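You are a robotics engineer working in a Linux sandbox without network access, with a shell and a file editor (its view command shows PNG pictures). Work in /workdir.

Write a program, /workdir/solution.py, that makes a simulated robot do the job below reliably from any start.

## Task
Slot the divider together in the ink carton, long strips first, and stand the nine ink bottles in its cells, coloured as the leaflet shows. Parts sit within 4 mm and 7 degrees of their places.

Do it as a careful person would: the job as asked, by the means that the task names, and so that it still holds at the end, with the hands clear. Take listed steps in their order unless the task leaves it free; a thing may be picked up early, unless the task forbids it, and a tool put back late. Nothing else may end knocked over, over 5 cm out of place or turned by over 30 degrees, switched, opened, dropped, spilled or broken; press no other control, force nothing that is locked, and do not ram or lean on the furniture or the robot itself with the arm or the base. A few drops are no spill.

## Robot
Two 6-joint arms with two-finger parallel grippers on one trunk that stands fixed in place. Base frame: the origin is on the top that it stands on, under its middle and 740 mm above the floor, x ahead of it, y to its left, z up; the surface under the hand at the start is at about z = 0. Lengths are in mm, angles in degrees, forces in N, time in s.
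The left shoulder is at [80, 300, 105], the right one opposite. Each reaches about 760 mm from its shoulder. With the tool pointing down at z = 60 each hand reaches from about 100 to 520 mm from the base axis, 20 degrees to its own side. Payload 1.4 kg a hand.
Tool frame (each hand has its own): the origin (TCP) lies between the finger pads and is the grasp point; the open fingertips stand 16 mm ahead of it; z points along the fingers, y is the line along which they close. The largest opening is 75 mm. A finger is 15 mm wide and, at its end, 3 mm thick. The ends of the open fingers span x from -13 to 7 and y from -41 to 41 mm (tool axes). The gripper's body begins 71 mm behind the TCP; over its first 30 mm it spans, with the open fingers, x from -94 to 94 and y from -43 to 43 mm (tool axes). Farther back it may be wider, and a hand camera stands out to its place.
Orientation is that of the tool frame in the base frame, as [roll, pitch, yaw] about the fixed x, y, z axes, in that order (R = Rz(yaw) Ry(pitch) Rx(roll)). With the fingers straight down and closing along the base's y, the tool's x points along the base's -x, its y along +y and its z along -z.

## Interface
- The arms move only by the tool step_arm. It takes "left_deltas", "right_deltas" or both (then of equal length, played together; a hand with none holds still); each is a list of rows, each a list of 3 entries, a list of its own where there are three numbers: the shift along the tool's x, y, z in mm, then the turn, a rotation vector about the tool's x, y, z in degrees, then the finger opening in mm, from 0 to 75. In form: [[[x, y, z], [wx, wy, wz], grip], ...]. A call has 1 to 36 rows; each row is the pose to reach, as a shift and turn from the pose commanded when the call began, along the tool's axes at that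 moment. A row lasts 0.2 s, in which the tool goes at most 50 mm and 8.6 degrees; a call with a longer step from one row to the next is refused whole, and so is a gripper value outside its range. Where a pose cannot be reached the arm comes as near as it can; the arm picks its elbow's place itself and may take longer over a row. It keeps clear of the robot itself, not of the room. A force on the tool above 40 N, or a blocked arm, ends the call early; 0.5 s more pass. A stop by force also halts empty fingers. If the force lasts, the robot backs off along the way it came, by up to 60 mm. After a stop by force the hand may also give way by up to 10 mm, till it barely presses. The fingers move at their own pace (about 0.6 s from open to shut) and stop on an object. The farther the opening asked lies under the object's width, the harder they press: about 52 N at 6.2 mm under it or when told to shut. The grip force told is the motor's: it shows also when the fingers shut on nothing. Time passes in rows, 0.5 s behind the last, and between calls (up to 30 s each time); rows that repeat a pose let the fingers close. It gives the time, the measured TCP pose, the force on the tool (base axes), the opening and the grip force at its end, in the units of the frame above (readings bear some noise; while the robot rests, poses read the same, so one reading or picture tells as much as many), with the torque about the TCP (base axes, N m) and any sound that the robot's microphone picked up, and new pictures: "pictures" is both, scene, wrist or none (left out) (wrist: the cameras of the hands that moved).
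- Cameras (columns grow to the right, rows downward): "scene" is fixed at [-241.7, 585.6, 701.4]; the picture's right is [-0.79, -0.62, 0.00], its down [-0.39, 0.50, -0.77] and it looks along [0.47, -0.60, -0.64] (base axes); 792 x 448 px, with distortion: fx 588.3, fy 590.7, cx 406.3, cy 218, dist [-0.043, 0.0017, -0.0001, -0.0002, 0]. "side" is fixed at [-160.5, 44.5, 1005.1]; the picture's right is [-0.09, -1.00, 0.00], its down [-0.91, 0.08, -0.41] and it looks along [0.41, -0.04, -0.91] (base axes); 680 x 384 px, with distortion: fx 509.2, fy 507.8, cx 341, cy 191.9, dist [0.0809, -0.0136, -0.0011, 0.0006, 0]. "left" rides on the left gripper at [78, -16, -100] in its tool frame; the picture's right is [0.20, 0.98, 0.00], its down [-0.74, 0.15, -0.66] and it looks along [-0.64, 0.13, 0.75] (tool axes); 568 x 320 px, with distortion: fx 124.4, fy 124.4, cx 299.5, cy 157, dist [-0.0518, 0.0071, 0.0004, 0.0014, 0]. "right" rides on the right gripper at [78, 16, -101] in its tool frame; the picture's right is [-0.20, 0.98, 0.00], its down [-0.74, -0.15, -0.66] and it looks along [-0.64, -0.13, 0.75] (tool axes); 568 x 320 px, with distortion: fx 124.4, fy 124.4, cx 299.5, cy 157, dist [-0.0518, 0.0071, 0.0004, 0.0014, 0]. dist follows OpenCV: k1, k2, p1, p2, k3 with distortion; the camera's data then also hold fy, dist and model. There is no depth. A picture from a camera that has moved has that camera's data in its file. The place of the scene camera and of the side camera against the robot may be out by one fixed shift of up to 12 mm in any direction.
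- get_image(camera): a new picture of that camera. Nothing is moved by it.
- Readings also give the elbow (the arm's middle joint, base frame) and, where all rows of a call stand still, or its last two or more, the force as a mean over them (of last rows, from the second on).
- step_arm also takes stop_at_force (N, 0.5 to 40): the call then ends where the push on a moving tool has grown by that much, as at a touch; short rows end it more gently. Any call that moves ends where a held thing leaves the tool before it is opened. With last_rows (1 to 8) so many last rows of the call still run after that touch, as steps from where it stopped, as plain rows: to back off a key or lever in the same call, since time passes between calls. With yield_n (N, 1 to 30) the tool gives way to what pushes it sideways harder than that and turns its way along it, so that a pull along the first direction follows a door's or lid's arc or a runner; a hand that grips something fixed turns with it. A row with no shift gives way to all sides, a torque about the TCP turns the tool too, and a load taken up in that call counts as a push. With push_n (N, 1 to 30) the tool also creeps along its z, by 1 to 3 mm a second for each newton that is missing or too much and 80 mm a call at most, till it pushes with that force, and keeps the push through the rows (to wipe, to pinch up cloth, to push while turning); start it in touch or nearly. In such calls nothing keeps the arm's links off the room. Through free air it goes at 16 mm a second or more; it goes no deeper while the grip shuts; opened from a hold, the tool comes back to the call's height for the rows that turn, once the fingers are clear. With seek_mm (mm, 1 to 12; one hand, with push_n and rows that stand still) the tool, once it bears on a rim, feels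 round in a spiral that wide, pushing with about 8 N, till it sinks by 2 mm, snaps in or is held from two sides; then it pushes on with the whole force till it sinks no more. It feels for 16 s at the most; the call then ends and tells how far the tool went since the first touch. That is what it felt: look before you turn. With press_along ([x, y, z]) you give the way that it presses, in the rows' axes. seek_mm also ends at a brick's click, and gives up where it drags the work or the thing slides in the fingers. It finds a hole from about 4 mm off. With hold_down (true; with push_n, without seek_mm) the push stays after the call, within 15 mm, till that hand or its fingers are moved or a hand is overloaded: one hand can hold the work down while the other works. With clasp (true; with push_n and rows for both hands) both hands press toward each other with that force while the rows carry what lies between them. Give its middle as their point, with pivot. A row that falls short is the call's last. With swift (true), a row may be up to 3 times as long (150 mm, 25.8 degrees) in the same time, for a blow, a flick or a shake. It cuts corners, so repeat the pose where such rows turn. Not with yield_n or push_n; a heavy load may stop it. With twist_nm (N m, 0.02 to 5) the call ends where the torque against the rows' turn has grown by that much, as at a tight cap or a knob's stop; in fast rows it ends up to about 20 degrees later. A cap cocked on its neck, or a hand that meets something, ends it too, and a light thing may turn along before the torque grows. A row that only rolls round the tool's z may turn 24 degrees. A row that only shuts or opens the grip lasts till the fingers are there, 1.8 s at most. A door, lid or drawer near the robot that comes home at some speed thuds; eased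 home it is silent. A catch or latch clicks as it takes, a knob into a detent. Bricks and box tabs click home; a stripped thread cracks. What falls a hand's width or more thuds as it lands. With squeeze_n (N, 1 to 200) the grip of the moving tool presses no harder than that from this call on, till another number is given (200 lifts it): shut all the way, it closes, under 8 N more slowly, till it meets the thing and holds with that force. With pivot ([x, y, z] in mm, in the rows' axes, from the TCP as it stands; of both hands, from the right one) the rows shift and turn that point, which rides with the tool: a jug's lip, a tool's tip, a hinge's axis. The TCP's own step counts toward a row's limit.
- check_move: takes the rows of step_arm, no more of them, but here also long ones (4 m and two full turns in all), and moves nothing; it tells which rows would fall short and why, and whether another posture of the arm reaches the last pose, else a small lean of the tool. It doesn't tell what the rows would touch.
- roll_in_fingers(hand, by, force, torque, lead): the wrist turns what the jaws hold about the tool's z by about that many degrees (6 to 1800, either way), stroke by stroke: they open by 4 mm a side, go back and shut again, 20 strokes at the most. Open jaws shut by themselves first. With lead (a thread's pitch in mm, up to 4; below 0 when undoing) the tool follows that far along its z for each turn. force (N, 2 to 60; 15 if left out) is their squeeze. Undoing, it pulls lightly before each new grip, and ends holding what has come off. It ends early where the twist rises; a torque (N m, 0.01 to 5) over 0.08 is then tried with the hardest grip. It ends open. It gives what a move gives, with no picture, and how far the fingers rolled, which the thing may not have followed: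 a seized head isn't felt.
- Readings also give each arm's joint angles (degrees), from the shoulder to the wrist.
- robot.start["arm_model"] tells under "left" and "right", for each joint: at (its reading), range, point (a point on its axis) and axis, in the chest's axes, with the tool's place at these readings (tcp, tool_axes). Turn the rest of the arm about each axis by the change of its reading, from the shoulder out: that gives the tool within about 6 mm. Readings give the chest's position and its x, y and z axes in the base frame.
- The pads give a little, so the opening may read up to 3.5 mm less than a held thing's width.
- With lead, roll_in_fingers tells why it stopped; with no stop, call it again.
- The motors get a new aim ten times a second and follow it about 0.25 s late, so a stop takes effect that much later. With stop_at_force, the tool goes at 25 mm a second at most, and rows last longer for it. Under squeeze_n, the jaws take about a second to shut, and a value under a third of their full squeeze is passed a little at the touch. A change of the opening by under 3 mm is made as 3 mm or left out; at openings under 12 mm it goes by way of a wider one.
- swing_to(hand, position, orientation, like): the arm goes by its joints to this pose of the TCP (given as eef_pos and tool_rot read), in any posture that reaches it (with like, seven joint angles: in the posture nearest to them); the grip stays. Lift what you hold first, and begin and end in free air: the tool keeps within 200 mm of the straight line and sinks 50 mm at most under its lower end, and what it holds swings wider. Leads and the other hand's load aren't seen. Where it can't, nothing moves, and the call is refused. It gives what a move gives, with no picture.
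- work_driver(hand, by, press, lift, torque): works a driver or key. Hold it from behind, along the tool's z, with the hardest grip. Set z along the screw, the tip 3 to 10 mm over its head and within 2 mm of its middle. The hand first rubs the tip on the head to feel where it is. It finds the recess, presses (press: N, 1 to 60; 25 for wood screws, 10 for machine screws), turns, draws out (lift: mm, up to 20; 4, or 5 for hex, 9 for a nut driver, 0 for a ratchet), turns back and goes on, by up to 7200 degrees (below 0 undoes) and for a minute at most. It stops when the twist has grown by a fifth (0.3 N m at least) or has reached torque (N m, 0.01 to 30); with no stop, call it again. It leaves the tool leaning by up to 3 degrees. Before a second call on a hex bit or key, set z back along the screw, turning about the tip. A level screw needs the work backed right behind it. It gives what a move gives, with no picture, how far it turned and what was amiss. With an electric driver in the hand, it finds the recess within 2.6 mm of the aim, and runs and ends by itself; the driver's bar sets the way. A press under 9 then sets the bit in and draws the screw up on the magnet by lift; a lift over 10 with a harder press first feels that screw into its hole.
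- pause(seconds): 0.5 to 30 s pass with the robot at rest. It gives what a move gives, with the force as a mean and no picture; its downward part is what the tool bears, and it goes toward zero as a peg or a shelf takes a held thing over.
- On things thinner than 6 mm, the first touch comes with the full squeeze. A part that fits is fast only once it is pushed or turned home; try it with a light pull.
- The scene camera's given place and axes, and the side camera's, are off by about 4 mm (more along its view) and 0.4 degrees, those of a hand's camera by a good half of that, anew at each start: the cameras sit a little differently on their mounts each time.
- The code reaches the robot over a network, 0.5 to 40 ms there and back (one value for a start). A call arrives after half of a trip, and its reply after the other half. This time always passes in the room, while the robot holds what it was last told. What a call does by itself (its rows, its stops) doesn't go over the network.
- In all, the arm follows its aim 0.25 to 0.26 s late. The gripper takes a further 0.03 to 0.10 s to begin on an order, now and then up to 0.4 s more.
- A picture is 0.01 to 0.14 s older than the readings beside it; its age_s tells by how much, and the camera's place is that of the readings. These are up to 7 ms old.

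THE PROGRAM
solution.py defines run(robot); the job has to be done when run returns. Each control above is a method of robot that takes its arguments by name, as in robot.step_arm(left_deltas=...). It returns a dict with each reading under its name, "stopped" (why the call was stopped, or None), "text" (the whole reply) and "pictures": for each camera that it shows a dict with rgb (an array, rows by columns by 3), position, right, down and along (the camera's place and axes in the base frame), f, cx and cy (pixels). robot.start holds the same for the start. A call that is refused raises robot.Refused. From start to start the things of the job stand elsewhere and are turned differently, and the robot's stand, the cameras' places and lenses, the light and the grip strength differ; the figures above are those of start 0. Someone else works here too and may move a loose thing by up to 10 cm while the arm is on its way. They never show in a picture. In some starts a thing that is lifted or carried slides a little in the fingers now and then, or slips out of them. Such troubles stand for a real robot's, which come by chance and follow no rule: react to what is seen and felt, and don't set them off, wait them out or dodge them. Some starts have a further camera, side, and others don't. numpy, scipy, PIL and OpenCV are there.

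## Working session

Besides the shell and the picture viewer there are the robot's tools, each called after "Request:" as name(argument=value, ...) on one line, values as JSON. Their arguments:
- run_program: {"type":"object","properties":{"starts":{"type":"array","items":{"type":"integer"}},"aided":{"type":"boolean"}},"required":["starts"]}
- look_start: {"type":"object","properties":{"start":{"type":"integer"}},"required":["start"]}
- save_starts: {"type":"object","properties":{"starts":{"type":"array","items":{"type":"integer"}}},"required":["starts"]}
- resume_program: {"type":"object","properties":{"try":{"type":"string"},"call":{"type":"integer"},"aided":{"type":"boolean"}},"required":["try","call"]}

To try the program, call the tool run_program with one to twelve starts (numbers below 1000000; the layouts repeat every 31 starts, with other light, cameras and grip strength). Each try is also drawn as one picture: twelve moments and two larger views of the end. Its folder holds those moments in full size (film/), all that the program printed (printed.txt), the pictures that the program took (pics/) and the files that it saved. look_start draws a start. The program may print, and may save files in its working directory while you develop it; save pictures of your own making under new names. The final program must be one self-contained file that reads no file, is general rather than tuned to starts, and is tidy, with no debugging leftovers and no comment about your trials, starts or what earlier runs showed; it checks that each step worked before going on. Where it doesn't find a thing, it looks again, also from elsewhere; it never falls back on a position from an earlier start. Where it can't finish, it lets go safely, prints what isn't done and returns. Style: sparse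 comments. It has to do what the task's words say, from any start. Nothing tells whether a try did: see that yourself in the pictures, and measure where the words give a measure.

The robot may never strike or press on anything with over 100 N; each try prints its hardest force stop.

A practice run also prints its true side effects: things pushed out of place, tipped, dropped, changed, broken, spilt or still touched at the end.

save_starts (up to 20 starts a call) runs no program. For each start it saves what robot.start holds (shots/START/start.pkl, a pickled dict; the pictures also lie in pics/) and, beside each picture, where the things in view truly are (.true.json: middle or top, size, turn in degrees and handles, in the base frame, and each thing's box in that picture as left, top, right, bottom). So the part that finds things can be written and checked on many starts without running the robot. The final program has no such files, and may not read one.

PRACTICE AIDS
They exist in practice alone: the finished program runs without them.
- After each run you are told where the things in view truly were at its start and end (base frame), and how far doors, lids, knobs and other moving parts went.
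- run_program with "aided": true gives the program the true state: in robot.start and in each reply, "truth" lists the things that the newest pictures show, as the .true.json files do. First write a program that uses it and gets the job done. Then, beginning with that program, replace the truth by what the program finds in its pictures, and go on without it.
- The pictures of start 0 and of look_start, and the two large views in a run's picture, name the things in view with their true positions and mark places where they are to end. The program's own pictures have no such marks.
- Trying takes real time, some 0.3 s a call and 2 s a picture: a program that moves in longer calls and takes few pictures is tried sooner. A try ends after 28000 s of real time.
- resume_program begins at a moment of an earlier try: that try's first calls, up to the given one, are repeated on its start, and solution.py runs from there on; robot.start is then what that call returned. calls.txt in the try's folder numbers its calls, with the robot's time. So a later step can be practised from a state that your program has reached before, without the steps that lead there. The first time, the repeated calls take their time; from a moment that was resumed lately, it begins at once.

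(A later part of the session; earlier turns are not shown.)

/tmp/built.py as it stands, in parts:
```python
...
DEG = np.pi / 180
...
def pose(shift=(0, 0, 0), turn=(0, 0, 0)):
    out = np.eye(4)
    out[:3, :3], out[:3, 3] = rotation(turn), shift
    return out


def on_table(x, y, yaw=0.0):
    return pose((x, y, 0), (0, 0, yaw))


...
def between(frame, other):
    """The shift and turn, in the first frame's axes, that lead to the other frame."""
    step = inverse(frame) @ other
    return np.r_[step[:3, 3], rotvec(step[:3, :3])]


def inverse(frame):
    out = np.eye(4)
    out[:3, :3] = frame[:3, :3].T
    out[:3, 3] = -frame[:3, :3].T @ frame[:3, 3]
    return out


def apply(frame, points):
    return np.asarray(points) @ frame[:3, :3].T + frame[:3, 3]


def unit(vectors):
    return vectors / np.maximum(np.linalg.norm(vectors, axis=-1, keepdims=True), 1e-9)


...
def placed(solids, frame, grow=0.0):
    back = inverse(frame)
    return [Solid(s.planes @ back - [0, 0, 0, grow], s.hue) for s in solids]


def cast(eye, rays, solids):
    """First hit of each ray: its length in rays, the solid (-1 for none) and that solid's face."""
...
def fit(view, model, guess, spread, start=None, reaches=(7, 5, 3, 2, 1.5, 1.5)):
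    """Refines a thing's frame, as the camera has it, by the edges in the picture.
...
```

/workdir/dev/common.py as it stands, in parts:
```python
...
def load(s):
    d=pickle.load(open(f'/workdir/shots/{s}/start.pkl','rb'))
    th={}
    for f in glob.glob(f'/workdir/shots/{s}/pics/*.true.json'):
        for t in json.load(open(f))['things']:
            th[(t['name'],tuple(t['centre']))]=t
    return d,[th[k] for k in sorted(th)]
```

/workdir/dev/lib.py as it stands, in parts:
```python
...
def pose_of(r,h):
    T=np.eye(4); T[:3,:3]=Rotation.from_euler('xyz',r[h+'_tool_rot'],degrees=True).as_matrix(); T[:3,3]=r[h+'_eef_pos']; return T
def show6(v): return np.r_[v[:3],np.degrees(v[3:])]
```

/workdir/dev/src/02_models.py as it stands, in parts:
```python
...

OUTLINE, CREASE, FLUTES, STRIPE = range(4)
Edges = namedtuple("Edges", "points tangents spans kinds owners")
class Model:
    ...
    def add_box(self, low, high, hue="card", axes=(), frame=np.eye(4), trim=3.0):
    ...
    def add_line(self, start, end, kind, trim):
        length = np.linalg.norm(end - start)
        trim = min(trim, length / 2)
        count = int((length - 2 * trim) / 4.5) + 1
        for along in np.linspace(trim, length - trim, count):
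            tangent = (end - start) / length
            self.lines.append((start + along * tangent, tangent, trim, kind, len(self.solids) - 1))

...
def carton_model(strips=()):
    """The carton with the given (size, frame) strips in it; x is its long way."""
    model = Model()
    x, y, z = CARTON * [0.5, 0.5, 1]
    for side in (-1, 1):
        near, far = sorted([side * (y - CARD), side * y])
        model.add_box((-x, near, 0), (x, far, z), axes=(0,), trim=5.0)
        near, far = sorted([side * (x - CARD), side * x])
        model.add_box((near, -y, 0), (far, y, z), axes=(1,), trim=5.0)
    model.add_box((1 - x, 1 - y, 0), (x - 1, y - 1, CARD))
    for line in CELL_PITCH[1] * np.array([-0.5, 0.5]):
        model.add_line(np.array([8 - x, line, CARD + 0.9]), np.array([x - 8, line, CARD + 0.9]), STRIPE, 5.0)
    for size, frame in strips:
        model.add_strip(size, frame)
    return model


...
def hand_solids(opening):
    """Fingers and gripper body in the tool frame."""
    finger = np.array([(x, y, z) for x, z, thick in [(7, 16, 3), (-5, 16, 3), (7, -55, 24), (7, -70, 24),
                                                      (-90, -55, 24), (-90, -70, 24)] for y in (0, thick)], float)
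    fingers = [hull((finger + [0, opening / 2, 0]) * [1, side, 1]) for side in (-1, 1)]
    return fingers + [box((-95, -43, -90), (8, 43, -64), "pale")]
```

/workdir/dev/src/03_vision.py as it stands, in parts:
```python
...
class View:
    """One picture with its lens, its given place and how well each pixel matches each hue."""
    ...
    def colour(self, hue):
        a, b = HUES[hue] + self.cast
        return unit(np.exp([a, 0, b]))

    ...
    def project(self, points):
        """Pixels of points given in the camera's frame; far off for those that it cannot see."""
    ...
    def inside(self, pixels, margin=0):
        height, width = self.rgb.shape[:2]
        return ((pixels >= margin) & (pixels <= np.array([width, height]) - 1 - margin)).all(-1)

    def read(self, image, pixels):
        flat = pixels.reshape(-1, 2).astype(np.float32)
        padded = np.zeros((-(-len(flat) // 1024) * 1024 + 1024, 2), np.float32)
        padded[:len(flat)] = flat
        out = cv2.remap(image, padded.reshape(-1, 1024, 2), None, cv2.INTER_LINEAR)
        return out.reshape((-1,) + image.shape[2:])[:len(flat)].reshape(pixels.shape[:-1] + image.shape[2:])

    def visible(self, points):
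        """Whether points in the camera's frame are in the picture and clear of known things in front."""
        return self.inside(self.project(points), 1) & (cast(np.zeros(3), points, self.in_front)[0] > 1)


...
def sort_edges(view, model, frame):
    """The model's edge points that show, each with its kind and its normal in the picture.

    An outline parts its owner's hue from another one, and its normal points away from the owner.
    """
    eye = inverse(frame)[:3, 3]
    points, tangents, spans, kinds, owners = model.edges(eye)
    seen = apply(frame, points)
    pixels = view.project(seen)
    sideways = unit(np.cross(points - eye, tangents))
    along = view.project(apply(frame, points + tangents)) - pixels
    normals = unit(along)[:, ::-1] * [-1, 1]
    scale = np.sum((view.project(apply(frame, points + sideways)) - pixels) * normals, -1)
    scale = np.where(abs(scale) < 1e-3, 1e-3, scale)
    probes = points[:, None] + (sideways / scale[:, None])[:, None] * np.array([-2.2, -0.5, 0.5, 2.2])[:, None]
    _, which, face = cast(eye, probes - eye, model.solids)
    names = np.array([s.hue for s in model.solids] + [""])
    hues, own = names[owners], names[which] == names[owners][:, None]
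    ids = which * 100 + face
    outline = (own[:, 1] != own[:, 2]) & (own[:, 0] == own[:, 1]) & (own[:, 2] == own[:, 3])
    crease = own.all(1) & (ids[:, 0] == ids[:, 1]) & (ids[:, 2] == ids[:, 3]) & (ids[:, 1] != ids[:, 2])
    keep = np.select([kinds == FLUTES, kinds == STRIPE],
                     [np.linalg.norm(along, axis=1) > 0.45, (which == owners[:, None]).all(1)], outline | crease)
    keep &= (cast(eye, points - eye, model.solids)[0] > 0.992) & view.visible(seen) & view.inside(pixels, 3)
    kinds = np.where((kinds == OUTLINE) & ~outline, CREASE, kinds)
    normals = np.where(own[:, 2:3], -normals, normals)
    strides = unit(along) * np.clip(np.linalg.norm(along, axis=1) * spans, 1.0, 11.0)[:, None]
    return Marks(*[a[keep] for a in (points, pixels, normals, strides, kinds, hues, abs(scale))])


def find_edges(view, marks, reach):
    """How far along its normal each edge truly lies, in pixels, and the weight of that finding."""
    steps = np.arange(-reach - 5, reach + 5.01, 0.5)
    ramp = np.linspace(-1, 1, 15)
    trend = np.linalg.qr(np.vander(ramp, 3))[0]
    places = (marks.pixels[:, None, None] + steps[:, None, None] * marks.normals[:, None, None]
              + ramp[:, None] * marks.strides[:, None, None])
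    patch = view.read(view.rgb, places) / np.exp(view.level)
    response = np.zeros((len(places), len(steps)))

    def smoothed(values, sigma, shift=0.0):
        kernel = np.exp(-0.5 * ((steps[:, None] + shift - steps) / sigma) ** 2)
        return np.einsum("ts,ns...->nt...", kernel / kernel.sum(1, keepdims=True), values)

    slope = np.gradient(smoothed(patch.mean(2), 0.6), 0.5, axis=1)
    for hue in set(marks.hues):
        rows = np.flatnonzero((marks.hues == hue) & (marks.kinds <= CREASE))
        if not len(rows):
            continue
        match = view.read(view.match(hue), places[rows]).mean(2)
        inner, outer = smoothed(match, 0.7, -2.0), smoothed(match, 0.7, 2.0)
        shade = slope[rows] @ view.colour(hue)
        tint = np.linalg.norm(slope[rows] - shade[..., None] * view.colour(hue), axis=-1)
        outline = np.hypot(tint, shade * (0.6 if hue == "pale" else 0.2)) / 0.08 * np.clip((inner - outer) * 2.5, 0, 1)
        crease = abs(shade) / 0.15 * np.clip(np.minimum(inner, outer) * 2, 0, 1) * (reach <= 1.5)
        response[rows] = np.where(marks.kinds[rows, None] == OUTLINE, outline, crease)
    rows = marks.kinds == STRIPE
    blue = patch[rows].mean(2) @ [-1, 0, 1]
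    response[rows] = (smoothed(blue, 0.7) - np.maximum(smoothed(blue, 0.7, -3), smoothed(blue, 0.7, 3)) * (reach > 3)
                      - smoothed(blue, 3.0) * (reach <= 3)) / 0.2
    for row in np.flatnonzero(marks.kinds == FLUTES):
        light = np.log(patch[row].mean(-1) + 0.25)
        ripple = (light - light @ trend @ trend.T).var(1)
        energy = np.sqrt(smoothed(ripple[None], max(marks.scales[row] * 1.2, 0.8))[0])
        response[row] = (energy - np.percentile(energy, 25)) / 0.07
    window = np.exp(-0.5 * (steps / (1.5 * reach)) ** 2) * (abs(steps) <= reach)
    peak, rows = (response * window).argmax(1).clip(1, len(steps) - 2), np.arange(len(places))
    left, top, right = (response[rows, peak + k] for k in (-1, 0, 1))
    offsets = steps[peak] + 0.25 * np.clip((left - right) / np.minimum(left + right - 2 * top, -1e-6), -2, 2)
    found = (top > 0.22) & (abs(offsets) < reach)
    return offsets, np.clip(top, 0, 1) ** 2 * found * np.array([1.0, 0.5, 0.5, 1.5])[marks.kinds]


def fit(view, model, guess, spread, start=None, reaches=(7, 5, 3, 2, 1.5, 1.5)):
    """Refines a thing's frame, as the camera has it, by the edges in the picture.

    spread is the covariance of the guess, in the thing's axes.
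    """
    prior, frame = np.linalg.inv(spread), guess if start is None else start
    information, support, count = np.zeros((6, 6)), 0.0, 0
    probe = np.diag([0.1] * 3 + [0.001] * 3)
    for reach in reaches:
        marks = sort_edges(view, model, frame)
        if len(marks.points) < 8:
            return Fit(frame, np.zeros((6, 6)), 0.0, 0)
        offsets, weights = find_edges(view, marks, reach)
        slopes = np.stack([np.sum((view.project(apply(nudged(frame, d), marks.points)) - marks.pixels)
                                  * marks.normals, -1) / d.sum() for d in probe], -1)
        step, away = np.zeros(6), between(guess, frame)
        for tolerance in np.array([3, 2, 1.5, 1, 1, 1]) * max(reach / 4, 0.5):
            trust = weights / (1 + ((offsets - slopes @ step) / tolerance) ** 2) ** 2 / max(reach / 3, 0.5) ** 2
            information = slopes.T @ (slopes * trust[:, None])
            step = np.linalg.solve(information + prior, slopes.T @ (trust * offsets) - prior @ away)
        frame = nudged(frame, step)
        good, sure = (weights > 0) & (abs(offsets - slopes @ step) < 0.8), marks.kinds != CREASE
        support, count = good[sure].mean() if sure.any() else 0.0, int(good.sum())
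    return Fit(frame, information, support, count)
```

View /tmp/m.png

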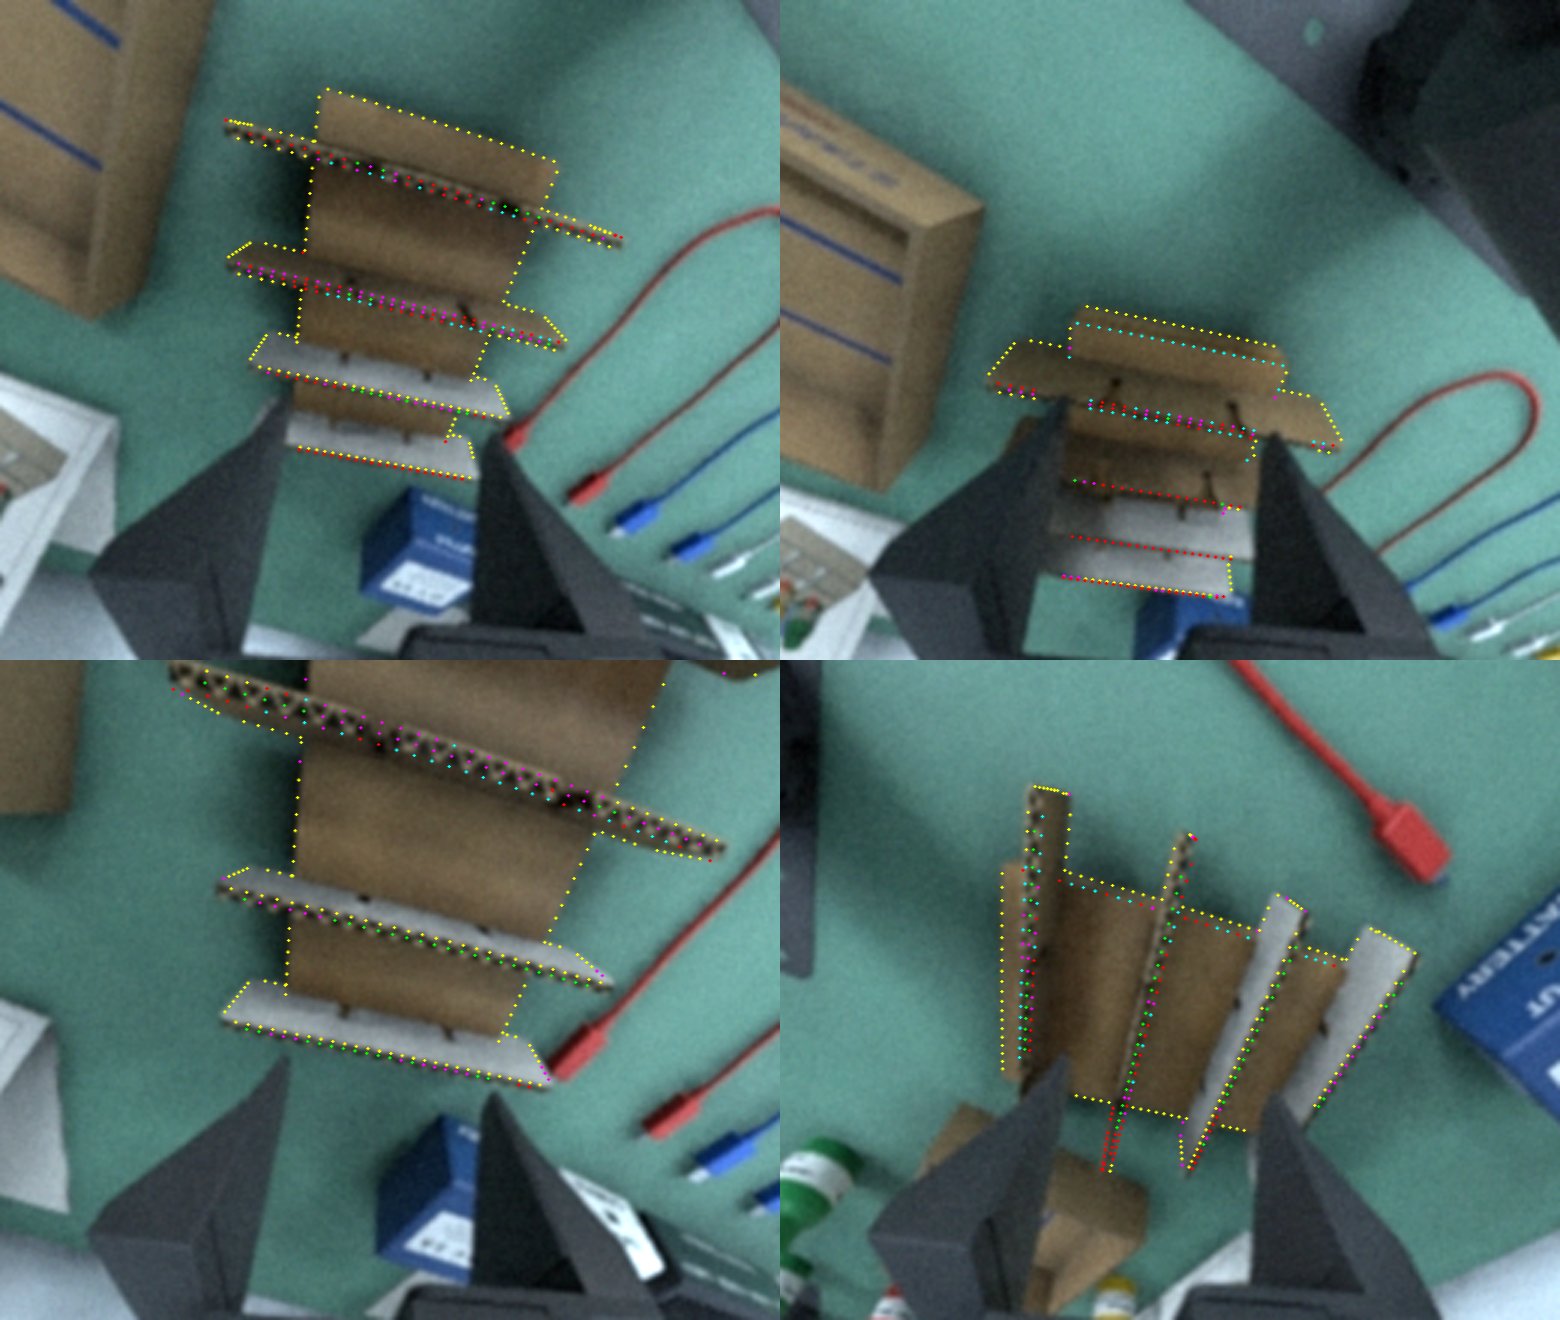

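```bash
cd /workdir/dev; python3 -c "import matplotlib; print(matplotlib.__version__)"; cat > z.py <<'E'
from lib import *
from kin import Kin
import pickle,time
log=pickle.load(open('../runs/006_start0/log.pkl','rb'))
W=on_table(249,81,-94*DEG); M=carton_model(); ims=[]; E=[]
L=[l for l in log[1:] if l[0] in('rnd','hyst')]
for i in (0,5,22):
    tag,C,r=L[i]
    v=View(r['pictures']['left']); T=pose_of(r,'left'); X=inverse(T)@v.frame
    v.in_front=placed(hand_solids(r['left_grip_width']),inverse(X),3.0)
    g=inverse(v.frame)@W@pose([2,1.5,.5],np.array([-.6,-.7,-.35])*DEG)
    for sp in (np.diag([5,5,3,.001,.001,.1]),np.diag([15,15,8,.06,.06,.1])):
        f=fit(v,M,g,sp**2); mk=sort_edges(v,M,f.frame); o,w=find_edges(v,mk,1.5)
        print(i,show6(between(inverse(v.frame)@W,f.frame)),f.support,f.count)
        key=[(k,)+((p[0].round(1),'*') if abs(p[0])>77 else ('*',p[1].round(1)))+(p[2].round(),) for p,k in zip(mk.points,mk.kinds)]
        for kk in sorted(set(key),key=str):
            m=np.array([a==kk for a in key]); 
            print('    ',' '.join(map(str,kk)),m.sum(),'w %.2f'%w[m].mean(),o[m][::4])
E
python3 z.py
```

```text
0 [ 4.13  0.65  0.73 -0.62 -0.71 -0.39] 1.0 254
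     0 * -72.5 0.0 35 w 0.82 [ 0.17  0.23  0.   -0.14  0.24  0.04  0.22 -0.1  -0.16]
     0 * 72.5 50.0 23 w 0.90 [0.32 0.19 0.22 0.5  0.02 0.43]
     0 -81.5 * 50.0 24 w 0.85 [ 0.61  0.7   0.71  0.38 -0.25 -0.25]
     0 81.5 * 50.0 16 w 1.00 [-0.28 -0.05  0.12 -0.03]
     1 * -68.5 50.0 35 w 0.50 [-0.04  0.36  0.3   0.28  0.07  0.02  0.13 -0.06  0.2 ]
     1 * -72.5 50.0 30 w 0.21 [ 1.13  0.19  0.49  0.39  0.22 -0.41  0.55  2.  ]
     1 -77.5 * 50.0 23 w 0.50 [-0.1   0.03  0.03 -0.39 -0.48 -0.68]
     1 77.5 * 50.0 15 w 0.18 [ 0.67  0.61  0.39 -0.07]
     3 * -23.5 5.0 31 w 1.48 [-0.14 -0.12 -0.13 -0.11 -0.14 -0.11 -0.08 -0.05]
     3 * 23.5 5.0 31 w 1.34 [ 0.01 -0.01 -0.05 -0.02  0.02  0.02 -0.03 -0.02]
0 [ 5.2   1.08 -0.46  1.56 -0.93 -0.31] 0.9573170731707317 176
     0 * -72.5 0.0 35 w 0.81 [0.26 0.43 0.22 0.11 0.52 0.34 0.35 0.2  0.25]
     0 * -72.5 50.0 3 w 0.98 [-0.62]
     0 * 72.5 50.0 23 w 0.89 [ 0.36  0.18  0.16  0.42 -0.03  0.22]
     0 -81.5 * 50.0 25 w 0.96 [ 0.49 -0.3  -0.33 -1.   -0.99  0.38  0.18]
     0 81.5 * 50.0 16 w 1.00 [-0.21 -0.04  0.02 -0.19]
     1 * -68.5 50.0 35 w 0.00 [2.   2.   2.   2.   1.98 1.94 2.   1.77 2.  ]
     1 -77.5 * 50.0 24 w 0.27 [2.   2.   1.92 1.11 0.6  0.02]
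     1 77.5 * 50.0 16 w 0.17 [0.58 0.61 0.56 2.  ]
     3 * -23.5 5.0 31 w 1.48 [0.15 0.14 0.12 0.13 0.08 0.07 0.08 0.09]
     3 * 23.5 5.0 31 w 1.34 [ 0.06  0.03 -0.03 -0.03 -0.03 -0.06 -0.12 -0.15]
5 [ 3.38  2.2   0.37 -0.6  -0.71 -0.43] 0.9775280898876404 255
     0 * -72.5 0.0 35 w 0.86 [ 0.05  0.2   0.16  0.08  0.02  0.32 -0.1  -0.14 -0.22]
     0 * 72.5 50.0 19 w 0.67 [-0.1   0.38  0.25 -0.1   2.  ]
     0 -81.5 * 50.0 31 w 0.87 [ 0.6   0.66  0.66  0.14  0.5  -0.03 -0.5  -0.37]
     0 81.5 * 50.0 31 w 0.96 [-0.3  -0.19 -0.09  0.15  0.02  0.25 -0.33  0.08]
     1 * -68.5 50.0 35 w 0.50 [-0.03  0.14  0.11 -0.01 -0.06 -0.13 -0.05  0.03  0.12]
     1 * -72.5 50.0 34 w 0.29 [ 0.12 -0.01  0.13  0.08  0.13  0.13 -2.   -2.   -0.01]
     1 -77.5 * 50.0 13 w 0.50 [-0.25 -0.15 -0.12 -0.52]
     1 77.5 * 50.0 28 w 0.11 [0.56 0.53 1.74 1.17 2.   2.   1.39]
     3 * -23.5 5.0 31 w 1.48 [-0.08  0.01 -0.02 -0.03 -0.08 -0.08  0.03 -0.  ]
     3 * 23.5 5.0 31 w 1.23 [-0.05  0.03  0.05 -0.02 -0.01  0.08  0.05  0.07]
5 [ 4.11  2.96 -1.28  1.48 -0.65 -0.23] 0.9662921348314607 185
     0 * -72.5 0.0 35 w 0.86 [0.13 0.17 0.21 0.21 0.17 0.51 0.17 0.22 0.18]
     0 * 72.5 50.0 19 w 0.67 [-0.03  0.44  0.24 -0.1   2.  ]
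     0 -81.5 * 50.0 31 w 0.97 [ 0.08 -0.32 -0.4  -0.94  0.5   0.63 -0.5  -0.27]
     0 81.5 * 50.0 31 w 0.97 [-0.21  0.02  0.01  0.06 -0.17  0.02 -0.73 -0.28]
     1 * -68.5 50.0 35 w 0.00 [1.99 2.   2.   1.86 1.8  1.7  1.74 1.81 1.9 ]
     1 * -72.5 50.0 33 w 0.05 [ 1.74  1.91  2.    1.94  1.94 -1.04  0.11 -0.85  1.86]
     1 -77.5 * 50.0 14 w 0.21 [2.   2.   1.48 0.77]
     1 77.5 * 50.0 28 w 0.10 [0.43 0.38 2.   1.31 2.   0.25 1.88]
     3 * -23.5 5.0 31 w 1.48 [0.23 0.28 0.22 0.18 0.11 0.08 0.15 0.09]
     3 * 23.5 5.0 31 w 1.24 [-0.01  0.04  0.03 -0.05 -0.06  0.   -0.04 -0.05]
22 [ 3.13  2.1  -0.11 -0.59 -0.71 -0.3 ] 0.9248554913294798 214
     0 * -72.5 0.0 35 w 0.81 [ 0.19 -0.05 -0.   -0.1   0.04 -0.05 -0.07 -0.2  -0.24]
     0 * -72.5 50.0 1 w 1.00 [0.44]
     0 * 72.5 50.0 15 w 0.83 [ 0.12  0.17 -0.16  0.4 ]
     0 -81.5 * 50.0 29 w 0.78 [ 0.54  0.77  0.82 -1.5  -1.   -0.69 -0.56 -0.4 ]
     0 81.5 * 50.0 31 w 0.90 [-0.48 -0.29 -0.13  0.18  0.07 -0.17  0.2  -0.05]
     1 * -68.5 50.0 35 w 0.50 [-0.03  0.2   0.02  0.01 -0.13 -0.08 -0.11 -0.03  0.09]
     1 * -72.5 50.0 12 w 0.00 [2.   2.   0.75]
     1 -77.5 * 50.0 11 w 0.50 [-0.58 -0.14 -0.05]
     1 77.5 * 50.0 29 w 0.09 [ 0.64  0.53  2.    2.   -0.55  0.42  2.    0.64]
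     3 * -23.5 5.0 31 w 1.49 [-0.09 -0.13 -0.05 -0.   -0.07  0.01 -0.01  0.  ]
     3 * 23.5 5.0 31 w 1.33 [ 0.01  0.06  0.   -0.01 -0.    0.06  0.03  0.06]
22 [ 3.78  2.2  -0.53 -0.48 -1.79 -0.46] 0.8901734104046243 208
     0 * -72.5 0.0 35 w 0.81 [ 0.35  0.14  0.2  -0.    0.11  0.   -0.04 -0.23 -0.26]
     0 * -72.5 50.0 1 w 1.00 [0.88]
     0 * 72.5 50.0 15 w 0.83 [ 0.16  0.1  -0.39  0.09]
     0 -81.5 * 50.0 29 w 0.82 [ 1.25 -1.72 -1.38 -1.24 -0.5  -0.12 -0.01  0.11]
     0 81.5 * 50.0 31 w 0.90 [-0.24 -0.09 -0.02  0.23  0.06 -0.23  0.1  -0.17]
     1 * -68.5 50.0 35 w 0.50 [-0.19  0.13 -0.02 -0.   -0.11 -0.01 -0.01  0.09  0.26]
     1 * -72.5 50.0 7 w 0.00 [1.18 0.97]
     1 -77.5 * 50.0 10 w 0.50 [0.01 0.41 0.56]
     1 77.5 * 50.0 29 w 0.09 [ 0.36  0.29  2.    2.   -0.56  0.44  2.    0.92]
     3 * -23.5 5.0 31 w 1.49 [ 0.02 -0.06  0.01  0.04 -0.05  0.   -0.05 -0.06]
     3 * 23.5 5.0 31 w 1.32 [ 0.24  0.26  0.13  0.08  0.03  0.04 -0.06 -0.09]Traceback (most recent call last):
  File "<string>", line 1, in <module>
    import matplotlib; print(matplotlib.__version__)
    ^^^^^^^^^^^^^^^^^
ModuleNotFoundError: No module named 'matplotlib'
```

```bash
cd /workdir/dev; python3 - <<'E'
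s=open('src/02_models.py').read()
s=s.replace("OUTLINE, CREASE, FLUTES, STRIPE = range(4)","OUTLINE, BRINK, FLUTES, STRIPE = range(4)")
a=s.index("    for side in (-1, 1):\n        near, far"); b=s.index("    model.add_box((1 - x, 1 - y, 0)")
s=s[:a]+'''    for turn, (reach, width) in enumerate([(x, y), (y, x)] * 2):
        side = pose(turn=turn * 90 * DEG * EZ)
        model.add_box((reach - CARD, -width, 0), (reach, width, z), axes=(1,), frame=side, trim=5.0)
        model.add_line(*apply(side, [(reach - CARD - 0.3, s * (width - CARD), z) for s in (-1, 1)]), BRINK, 5.0)
'''+s[b:]
open('src/02_models.py','w').write(s)
s=open('src/03_vision.py').read()
a=s.index('    _, which, face = cast(eye, probes'); b=s.index("    strides = unit(along)")
s=s[:a]+'''    which = cast(eye, probes - eye, model.solids)[1]
    names = np.array([s.hue for s in model.solids] + [""])
    hues, own = names[owners], names[which] == names[owners][:, None]
    outline = (own[:, 1] != own[:, 2]) & (own[:, 0] == own[:, 1]) & (own[:, 2] == own[:, 3])
    inward = np.sum((view.project(apply(frame, points + np.cross(EZ, tangents))) - pixels) * normals, -1)
    keep = np.choose(kinds, [outline, own[:, 1:3].all(1) & (abs(inward) * CARD > 1.5),
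                             np.linalg.norm(along, axis=1) > 0.45, (which == owners[:, None]).all(1)])
    keep &= (cast(eye, points - eye, model.solids)[0] > 0.992) & view.visible(seen) & view.inside(pixels, 3)
    normals = np.where(np.where(kinds == BRINK, inward < 0, own[:, 2])[:, None], -normals, normals)
'''+s[b:]
a=s.index("    slope = np.gradient(smoothed(patch"); b=s.index("    rows = marks.kinds == STRIPE")
s=s[:a]+'''    slope = np.gradient(smoothed(patch.mean(2), 0.6), 0.5, axis=1)
    for hue in set(marks.hues):
        rows = np.flatnonzero((marks.hues == hue) & (marks.kinds <= BRINK))
        if not len(rows):
            continue
        match = view.read(view.match(hue), places[rows]).mean(2)
        inner, outer = smoothed(match, 0.7, -2.0), smoothed(match, 0.7, 2.0)
        shade = slope[rows] @ view.colour(hue)
        tint = np.linalg.norm(slope[rows] - shade[..., None] * view.colour(hue), axis=-1)
        outline = marks.kinds[rows, None] == OUTLINE
        response[rows] = np.where(outline, np.hypot(tint, shade * 0.5 * (hue == "pale")) / 0.07, -shade / 0.15)
        gate[rows] = np.clip(np.where(outline, inner - outer, smoothed(match, 0.7, -0.5)) * 2.5, 0, 1)
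'''+s[b:]
s=s.replace("    response = np.zeros((len(places), len(steps)))\n","    response, gate = np.zeros((len(places), len(steps))), np.ones((len(places), len(steps)))\n")
a=s.index("    peak, rows = (response * window)"); b=s.index("def fit(")
s=s[:a]+'''    peak, rows = (response * gate * window).argmax(1).clip(3, len(steps) - 4), np.arange(len(places))
    strength = (response * gate)[rows, peak]
    peak += np.stack([response[rows, peak + k] for k in range(-2, 3)]).argmax(0) - 2
    left, top, right = (response[rows, peak + k] for k in (-1, 0, 1))
    offsets = steps[peak] + 0.25 * np.clip((left - right) / np.minimum(left + right - 2 * top, -1e-6), -2, 2)
    found = (strength > 0.22) & (top >= np.maximum(left, right)) & (abs(offsets) < reach)
    return offsets, np.clip(strength, 0, 1) ** 2 * found * np.array([1.0, 1.0, 0.5, 2.0])[marks.kinds]


'''+s[b:]
s=s.replace("marks.kinds != CREASE","marks.kinds != BRINK")
open('src/03_vision.py','w').write(s)
E
python3 z.py
```

```text
0 [ 3.97  0.46  1.08 -0.6  -0.71 -0.41] 0.94375 217
     0 * -72.5 0.0 35 w 0.85 [ 0.17  0.33 -0.13 -0.25  0.3  -0.03  0.23 -0.18 -0.23]
     0 * 72.5 50.0 23 w 0.78 [0.32 0.28 0.62 0.39 0.27 0.18]
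     0 -81.5 * 50.0 24 w 0.60 [-0.22 -0.28 -0.15 -1.5  -2.5   1.42]
     0 81.5 * 50.0 16 w 1.00 [-0.32 -0.03  0.16  0.02]
     1 * -68.2 50.0 33 w 1.00 [-0.06  0.27  0.14  0.04 -0.09 -0.06 -0.03 -0.08  0.07]
     1 * 68.2 50.0 23 w 0.00 [-5.57 -5.3  -5.18 -6.39 -5.21 -6.4 ]
     1 -77.2 * 50.0 23 w 1.00 [-0.33 -0.15 -0.07 -0.    0.04  0.03]
     1 77.2 * 50.0 14 w 0.34 [0.21 0.33 0.05 3.  ]
     3 * -23.5 5.0 31 w 1.97 [-0.1  -0.07 -0.08 -0.06 -0.08 -0.05 -0.01  0.02]
     3 * 23.5 5.0 31 w 1.78 [ 0.   -0.02 -0.06 -0.02  0.02  0.02 -0.02 -0.01]
0 [ 4.11  0.4   1.22 -0.64 -1.16 -0.5 ] 0.95 218
     0 * -72.5 0.0 35 w 0.85 [ 0.21  0.35 -0.12 -0.27  0.26 -0.07  0.16 -0.28 -0.34]
     0 * 72.5 50.0 23 w 0.78 [0.12 0.1  0.51 0.31 0.23 0.2 ]
     0 -81.5 * 50.0 24 w 0.60 [-0.14 -0.19 -0.11 -1.5  -2.5   1.32]
     0 81.5 * 50.0 16 w 1.00 [-0.28 -0.02  0.17 -0.01]
     1 * -68.2 50.0 33 w 1.00 [-0.12  0.22  0.11  0.03 -0.09 -0.05  0.02 -0.04  0.15]
     1 * 68.2 50.0 23 w 0.00 [-5.51 -5.2  -5.09 -6.37 -5.2  -6.42]
     1 -77.2 * 50.0 23 w 1.00 [-0.39 -0.2  -0.09 -0.01  0.05  0.07]
     1 77.2 * 50.0 14 w 0.34 [0.13 0.28 0.04 3.  ]
     3 * -23.5 5.0 31 w 1.97 [-0.07 -0.05 -0.06 -0.05 -0.08 -0.05 -0.03  0.  ]
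     3 * 23.5 5.0 31 w 1.78 [ 0.07  0.04 -0.03 -0.01  0.01 -0.01 -0.07 -0.09]
5 [ 3.25  1.96  0.81 -0.56 -0.71 -0.43] 0.9269662921348315 232
     0 * -72.5 0.0 35 w 0.90 [-0.06  0.11  0.11 -0.04 -0.1   0.17 -0.19 -0.28 -0.35]
     0 * 72.5 50.0 19 w 0.62 [2.   3.   0.53 0.18 0.03]
     0 -81.5 * 50.0 31 w 0.70 [-0.09 -0.46 -0.46  0.06 -0.35  0.82 -2.5   0.53]
     0 81.5 * 50.0 31 w 1.00 [-0.34 -0.15 -0.06  0.17  0.05  0.25 -0.32  0.06]
     1 * -68.2 50.0 33 w 1.00 [-0.08  0.06  0.02 -0.16 -0.18 -0.15 -0.18 -0.01 -0.04]
     1 * 68.2 50.0 3 w 0.00 [2.61]
     1 -77.2 * 50.0 29 w 1.00 [-0.63 -0.35 -0.09 -0.15 -0.02  0.04  0.2   0.11]
     1 77.2 * 50.0 29 w 0.18 [ 0.24  0.44  1.27  0.17  3.    2.56  1.13 -6.5 ]
     3 * -23.5 5.0 31 w 1.97 [-0.04  0.06  0.03  0.02 -0.03 -0.03  0.08  0.05]
     3 * 23.5 5.0 31 w 1.64 [-0.09  0.01  0.03 -0.03 -0.03  0.07  0.03  0.05]
5 [ 3.3   2.04  0.8  -0.41 -0.86 -0.46] 0.9269662921348315 232
     0 * -72.5 0.0 35 w 0.90 [ 0.01  0.14  0.16  0.   -0.07  0.22 -0.14 -0.24 -0.32]
     0 * 72.5 50.0 19 w 0.62 [2.   2.92 0.45 0.17 0.04]
     0 -81.5 * 50.0 31 w 0.70 [-0.12 -0.46 -0.45  0.1  -0.3   0.86 -2.44  0.64]
     0 81.5 * 50.0 31 w 1.00 [-0.22 -0.07 -0.01  0.21  0.03  0.24 -0.32  0.03]
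     1 * -68.2 50.0 33 w 1.00 [ 0.01  0.16  0.11 -0.06 -0.08 -0.05 -0.08  0.08  0.06]
     1 * 68.2 50.0 5 w 0.00 [ 2.7  -4.72]
     1 -77.2 * 50.0 29 w 1.00 [-0.63 -0.35 -0.11 -0.18 -0.06 -0.02  0.12  0.01]
     1 77.2 * 50.0 29 w 0.18 [ 0.13  0.36  1.22  0.16  3.    2.54  1.13 -6.5 ]
     3 * -23.5 5.0 31 w 1.97 [-0.04  0.05  0.01  0.   -0.05 -0.06  0.04  0.01]
     3 * 23.5 5.0 31 w 1.64 [-0.09 -0.01  0.01 -0.07 -0.08  0.01 -0.03 -0.02]
22 [ 3.    1.92  0.37 -0.55 -0.72 -0.33] 0.9132947976878613 225
     0 * -72.5 0.0 35 w 0.86 [ 0.1  -0.35 -0.22 -0.27 -0.1  -0.17 -0.11 -0.37 -0.26]
     0 * -72.5 50.0 1 w 1.00 [0.53]
     0 * 72.5 50.0 15 w 0.78 [0.34 0.44 0.32 0.18]
     0 -81.5 * 50.0 29 w 0.68 [-0.28 -0.54 -0.66 -0.67 -1.45 -2.31  1.02  0.23]
     0 81.5 * 50.0 31 w 0.97 [-0.43 -0.23 -0.14  0.36  0.1  -0.22  0.18 -0.07]
     1 * -68.2 50.0 33 w 1.00 [-0.19  0.05 -0.14 -0.15 -0.21 -0.25 -0.22 -0.1  -0.1 ]
     1 * 68.2 50.0 14 w 0.00 [ 3.   -5.65 -6.5  -6.17]
     1 -77.2 * 50.0 27 w 1.00 [-0.16 -0.33 -0.26 -0.02  0.03  0.09  0.17]
     1 77.2 * 50.0 29 w 0.16 [ 0.43  0.27  3.    1.5   3.    2.78  1.25 -4.87]
     3 * -23.5 5.0 31 w 1.98 [-0.08 -0.11 -0.02  0.03 -0.03  0.06  0.05  0.07]
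     3 * 23.5 5.0 31 w 1.77 [-0.03  0.01 -0.03 -0.04 -0.03  0.04  0.01  0.04]
22 [ 3.14  2.    0.34 -0.34 -1.16 -0.4 ] 0.9190751445086706 226
     0 * -72.5 0.0 35 w 0.86 [ 0.21 -0.22 -0.11 -0.16 -0.04 -0.13 -0.08 -0.35 -0.27]
     0 * -72.5 50.0 1 w 1.00 [0.52]
     0 * 72.5 50.0 15 w 0.78 [0.07 0.25 0.2  0.08]
     0 -81.5 * 50.0 29 w 0.67 [-0.22 -0.45 -0.55 -0.55 -1.37 -2.15 -2.19  0.44]
     0 81.5 * 50.0 31 w 0.97 [-0.18 -0.02 -0.    0.46  0.15 -0.18  0.16 -0.11]
     1 * -68.2 50.0 33 w 1.00 [-0.12  0.13 -0.05 -0.04 -0.09 -0.1  -0.05  0.09  0.1 ]
     1 * 68.2 50.0 14 w 0.00 [-5.59 -5.58 -6.5  -6.07]
     1 -77.2 * 50.0 27 w 1.00 [-0.21 -0.41 -0.33 -0.12 -0.09 -0.04  0.01]
     1 77.2 * 50.0 29 w 0.16 [ 0.16  0.07  3.    1.5   3.    2.77  1.16 -4.83]
     3 * -23.5 5.0 31 w 1.99 [-0.07 -0.1  -0.03  0.02 -0.05  0.03  0.    0.01]
     3 * 23.5 5.0 31 w 1.77 [ 0.01  0.03 -0.04 -0.07 -0.08 -0.04 -0.09 -0.08]
```

```bash
cd /workdir/dev; cat > z2.py <<'E'
from lib import *
import pickle,time
log=pickle.load(open('../runs/006_start0/log.pkl','rb'))
W=on_table(249,81,-94*DEG); M=carton_model(); ims=[]; E=[]
L=[l for l in log[1:] if l[0] in('rnd','hyst')]
tag,C,r=L[22]
v=View(r['pictures']['left']); T=pose_of(r,'left'); X=inverse(T)@v.frame
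v.in_front=placed(hand_solids(r['left_grip_width']),inverse(X),3.0)
g=inverse(v.frame)@W@pose([2,1.5,.5],np.array([-.6,-.7,-.35])*DEG)
f=fit(v,M,g,np.diag([5,5,3,.001,.001,.1])**2); mk=sort_edges(v,M,f.frame)
st=np.arange(-6,6.1,1); print(np.exp(v.level),v.cast)
for sel,ks in (((mk.points[:,0]<-81)&(mk.kinds==0),(2,14,24)),((mk.points[:,0]>81)&(mk.kinds==0),(5,20)),((mk.points[:,1]<-72)&(mk.kinds==0),(15,))):
  for i in np.flatnonzero(sel)[list(ks)]:
    P=v.read(v.rgb,mk.pixels[i]+st[:,None,None]*mk.normals[i]+np.linspace(-1.5,1.5,15)[:,None]*mk.strides[i]).mean(1)
    print(mk.points[i],mk.scales[i]); print(P.T.round(0)); c=v.colour('card'); u=v.colour('table'); u=unit(u-(u@c)*c); print((P@u).round(1)); print(np.log(P[:,0]/P[:,1]))
E
python3 z2.py
```

```text
56.889946 [-0.02  0.06]
[-81.5  49.5  50. ] 0.5532991070752511
[[19. 19. 19. 23. 31. 39. 42. 40. 37. 36. 35. 34. 34.]
 [14. 14. 15. 18. 29. 41. 49. 53. 55. 56. 56. 55. 54.]
 [ 8.  8.  8. 12. 22. 35. 45. 49. 52. 53. 53. 52. 52.]]
[-4.2 -4.3 -4.3 -3.4  0.4  6.1 12.7 18.4 22.5 24.3 24.7 24.7 24. ]
[ 0.29  0.27  0.27  0.22  0.07 -0.04 -0.17 -0.3  -0.41 -0.45 -0.47 -0.47 -0.46]
[-81.5  -4.5  50. ] 0.6490797300066992
[[25. 25. 26. 30. 40. 46. 44. 37. 31. 27. 26. 25. 23.]
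 [20. 20. 21. 26. 37. 47. 49. 47. 44. 43. 42. 41. 39.]
 [11. 11. 12. 18. 30. 40. 44. 43. 42. 40. 40. 39. 37.]]
[-5.3 -5.2 -4.8 -2.7  0.9  5.5 10.5 14.4 17.3 18.7 18.9 18.5 17.9]
[ 0.25  0.24  0.23  0.16  0.08 -0.   -0.11 -0.24 -0.37 -0.46 -0.48 -0.49 -0.5 ]
[-81.5 -49.5  50. ] 0.7538560140918212
[[18. 17. 20. 31. 47. 51. 42. 28. 21. 19. 20. 20. 20.]
 [14. 14. 16. 28. 44. 50. 44. 35. 31. 31. 31. 30. 30.]
 [ 8.  8. 10. 22. 37. 44. 39. 31. 28. 29. 29. 28. 27.]]
[-3.2 -3.3 -2.8 -0.3  2.8  5.5  7.6  9.7 12.3 13.5 13.5 12.4 11.5]
[ 0.23  0.22  0.18  0.1   0.06  0.02 -0.06 -0.21 -0.4  -0.47 -0.46 -0.43 -0.4 ]
[ 81.5 -45.   50. ] 1.0243962470923342
[[44. 47. 51. 53. 52. 48. 40. 34. 32. 32. 34. 35. 35.]
 [40. 43. 47. 50. 51. 50. 48. 47. 48. 50. 52. 53. 54.]
 [31. 34. 38. 42. 43. 44. 43. 44. 46. 48. 50. 51. 52.]]
[-0.1  0.5  1.3  2.7  4.8  7.9 12.6 17.  20.1 21.8 22.7 23.  23.5]
[ 0.1   0.09  0.08  0.06  0.03 -0.05 -0.18 -0.32 -0.41 -0.44 -0.43 -0.43 -0.43]
[81.5 22.5 50. ] 0.7777541216658536
[[51. 52. 52. 50. 48. 44. 38. 31. 28. 26. 27. 27. 28.]
 [45. 47. 46. 45. 45. 45. 44. 43. 43. 43. 44. 45. 45.]
 [36. 37. 37. 36. 38. 39. 39. 38. 39. 40. 41. 41. 42.]]
[-0.3 -0.5 -0.4  0.3  2.9  6.1 10.2 14.1 17.2 18.7 19.6 19.6 20.2]
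[ 0.11  0.11  0.12  0.1   0.05 -0.03 -0.15 -0.3  -0.42 -0.47 -0.49 -0.49 -0.49]
[ -9.  -72.5   0. ] 0.8688882978916284
[[47. 54. 56. 57. 58. 55. 47. 39. 37. 37. 37. 37. 38.]
 [45. 51. 53. 54. 57. 57. 54. 52. 52. 54. 54. 55. 56.]
 [37. 43. 45. 47. 49. 51. 50. 49. 51. 52. 53. 53. 54.]]
[ 2.6  3.7  3.9  4.3  6.1  9.5 13.9 18.1 21.  22.4 22.5 22.8 23.3]
[ 0.05  0.05  0.06  0.05  0.02 -0.04 -0.14 -0.28 -0.36 -0.38 -0.39 -0.38 -0.38]
```

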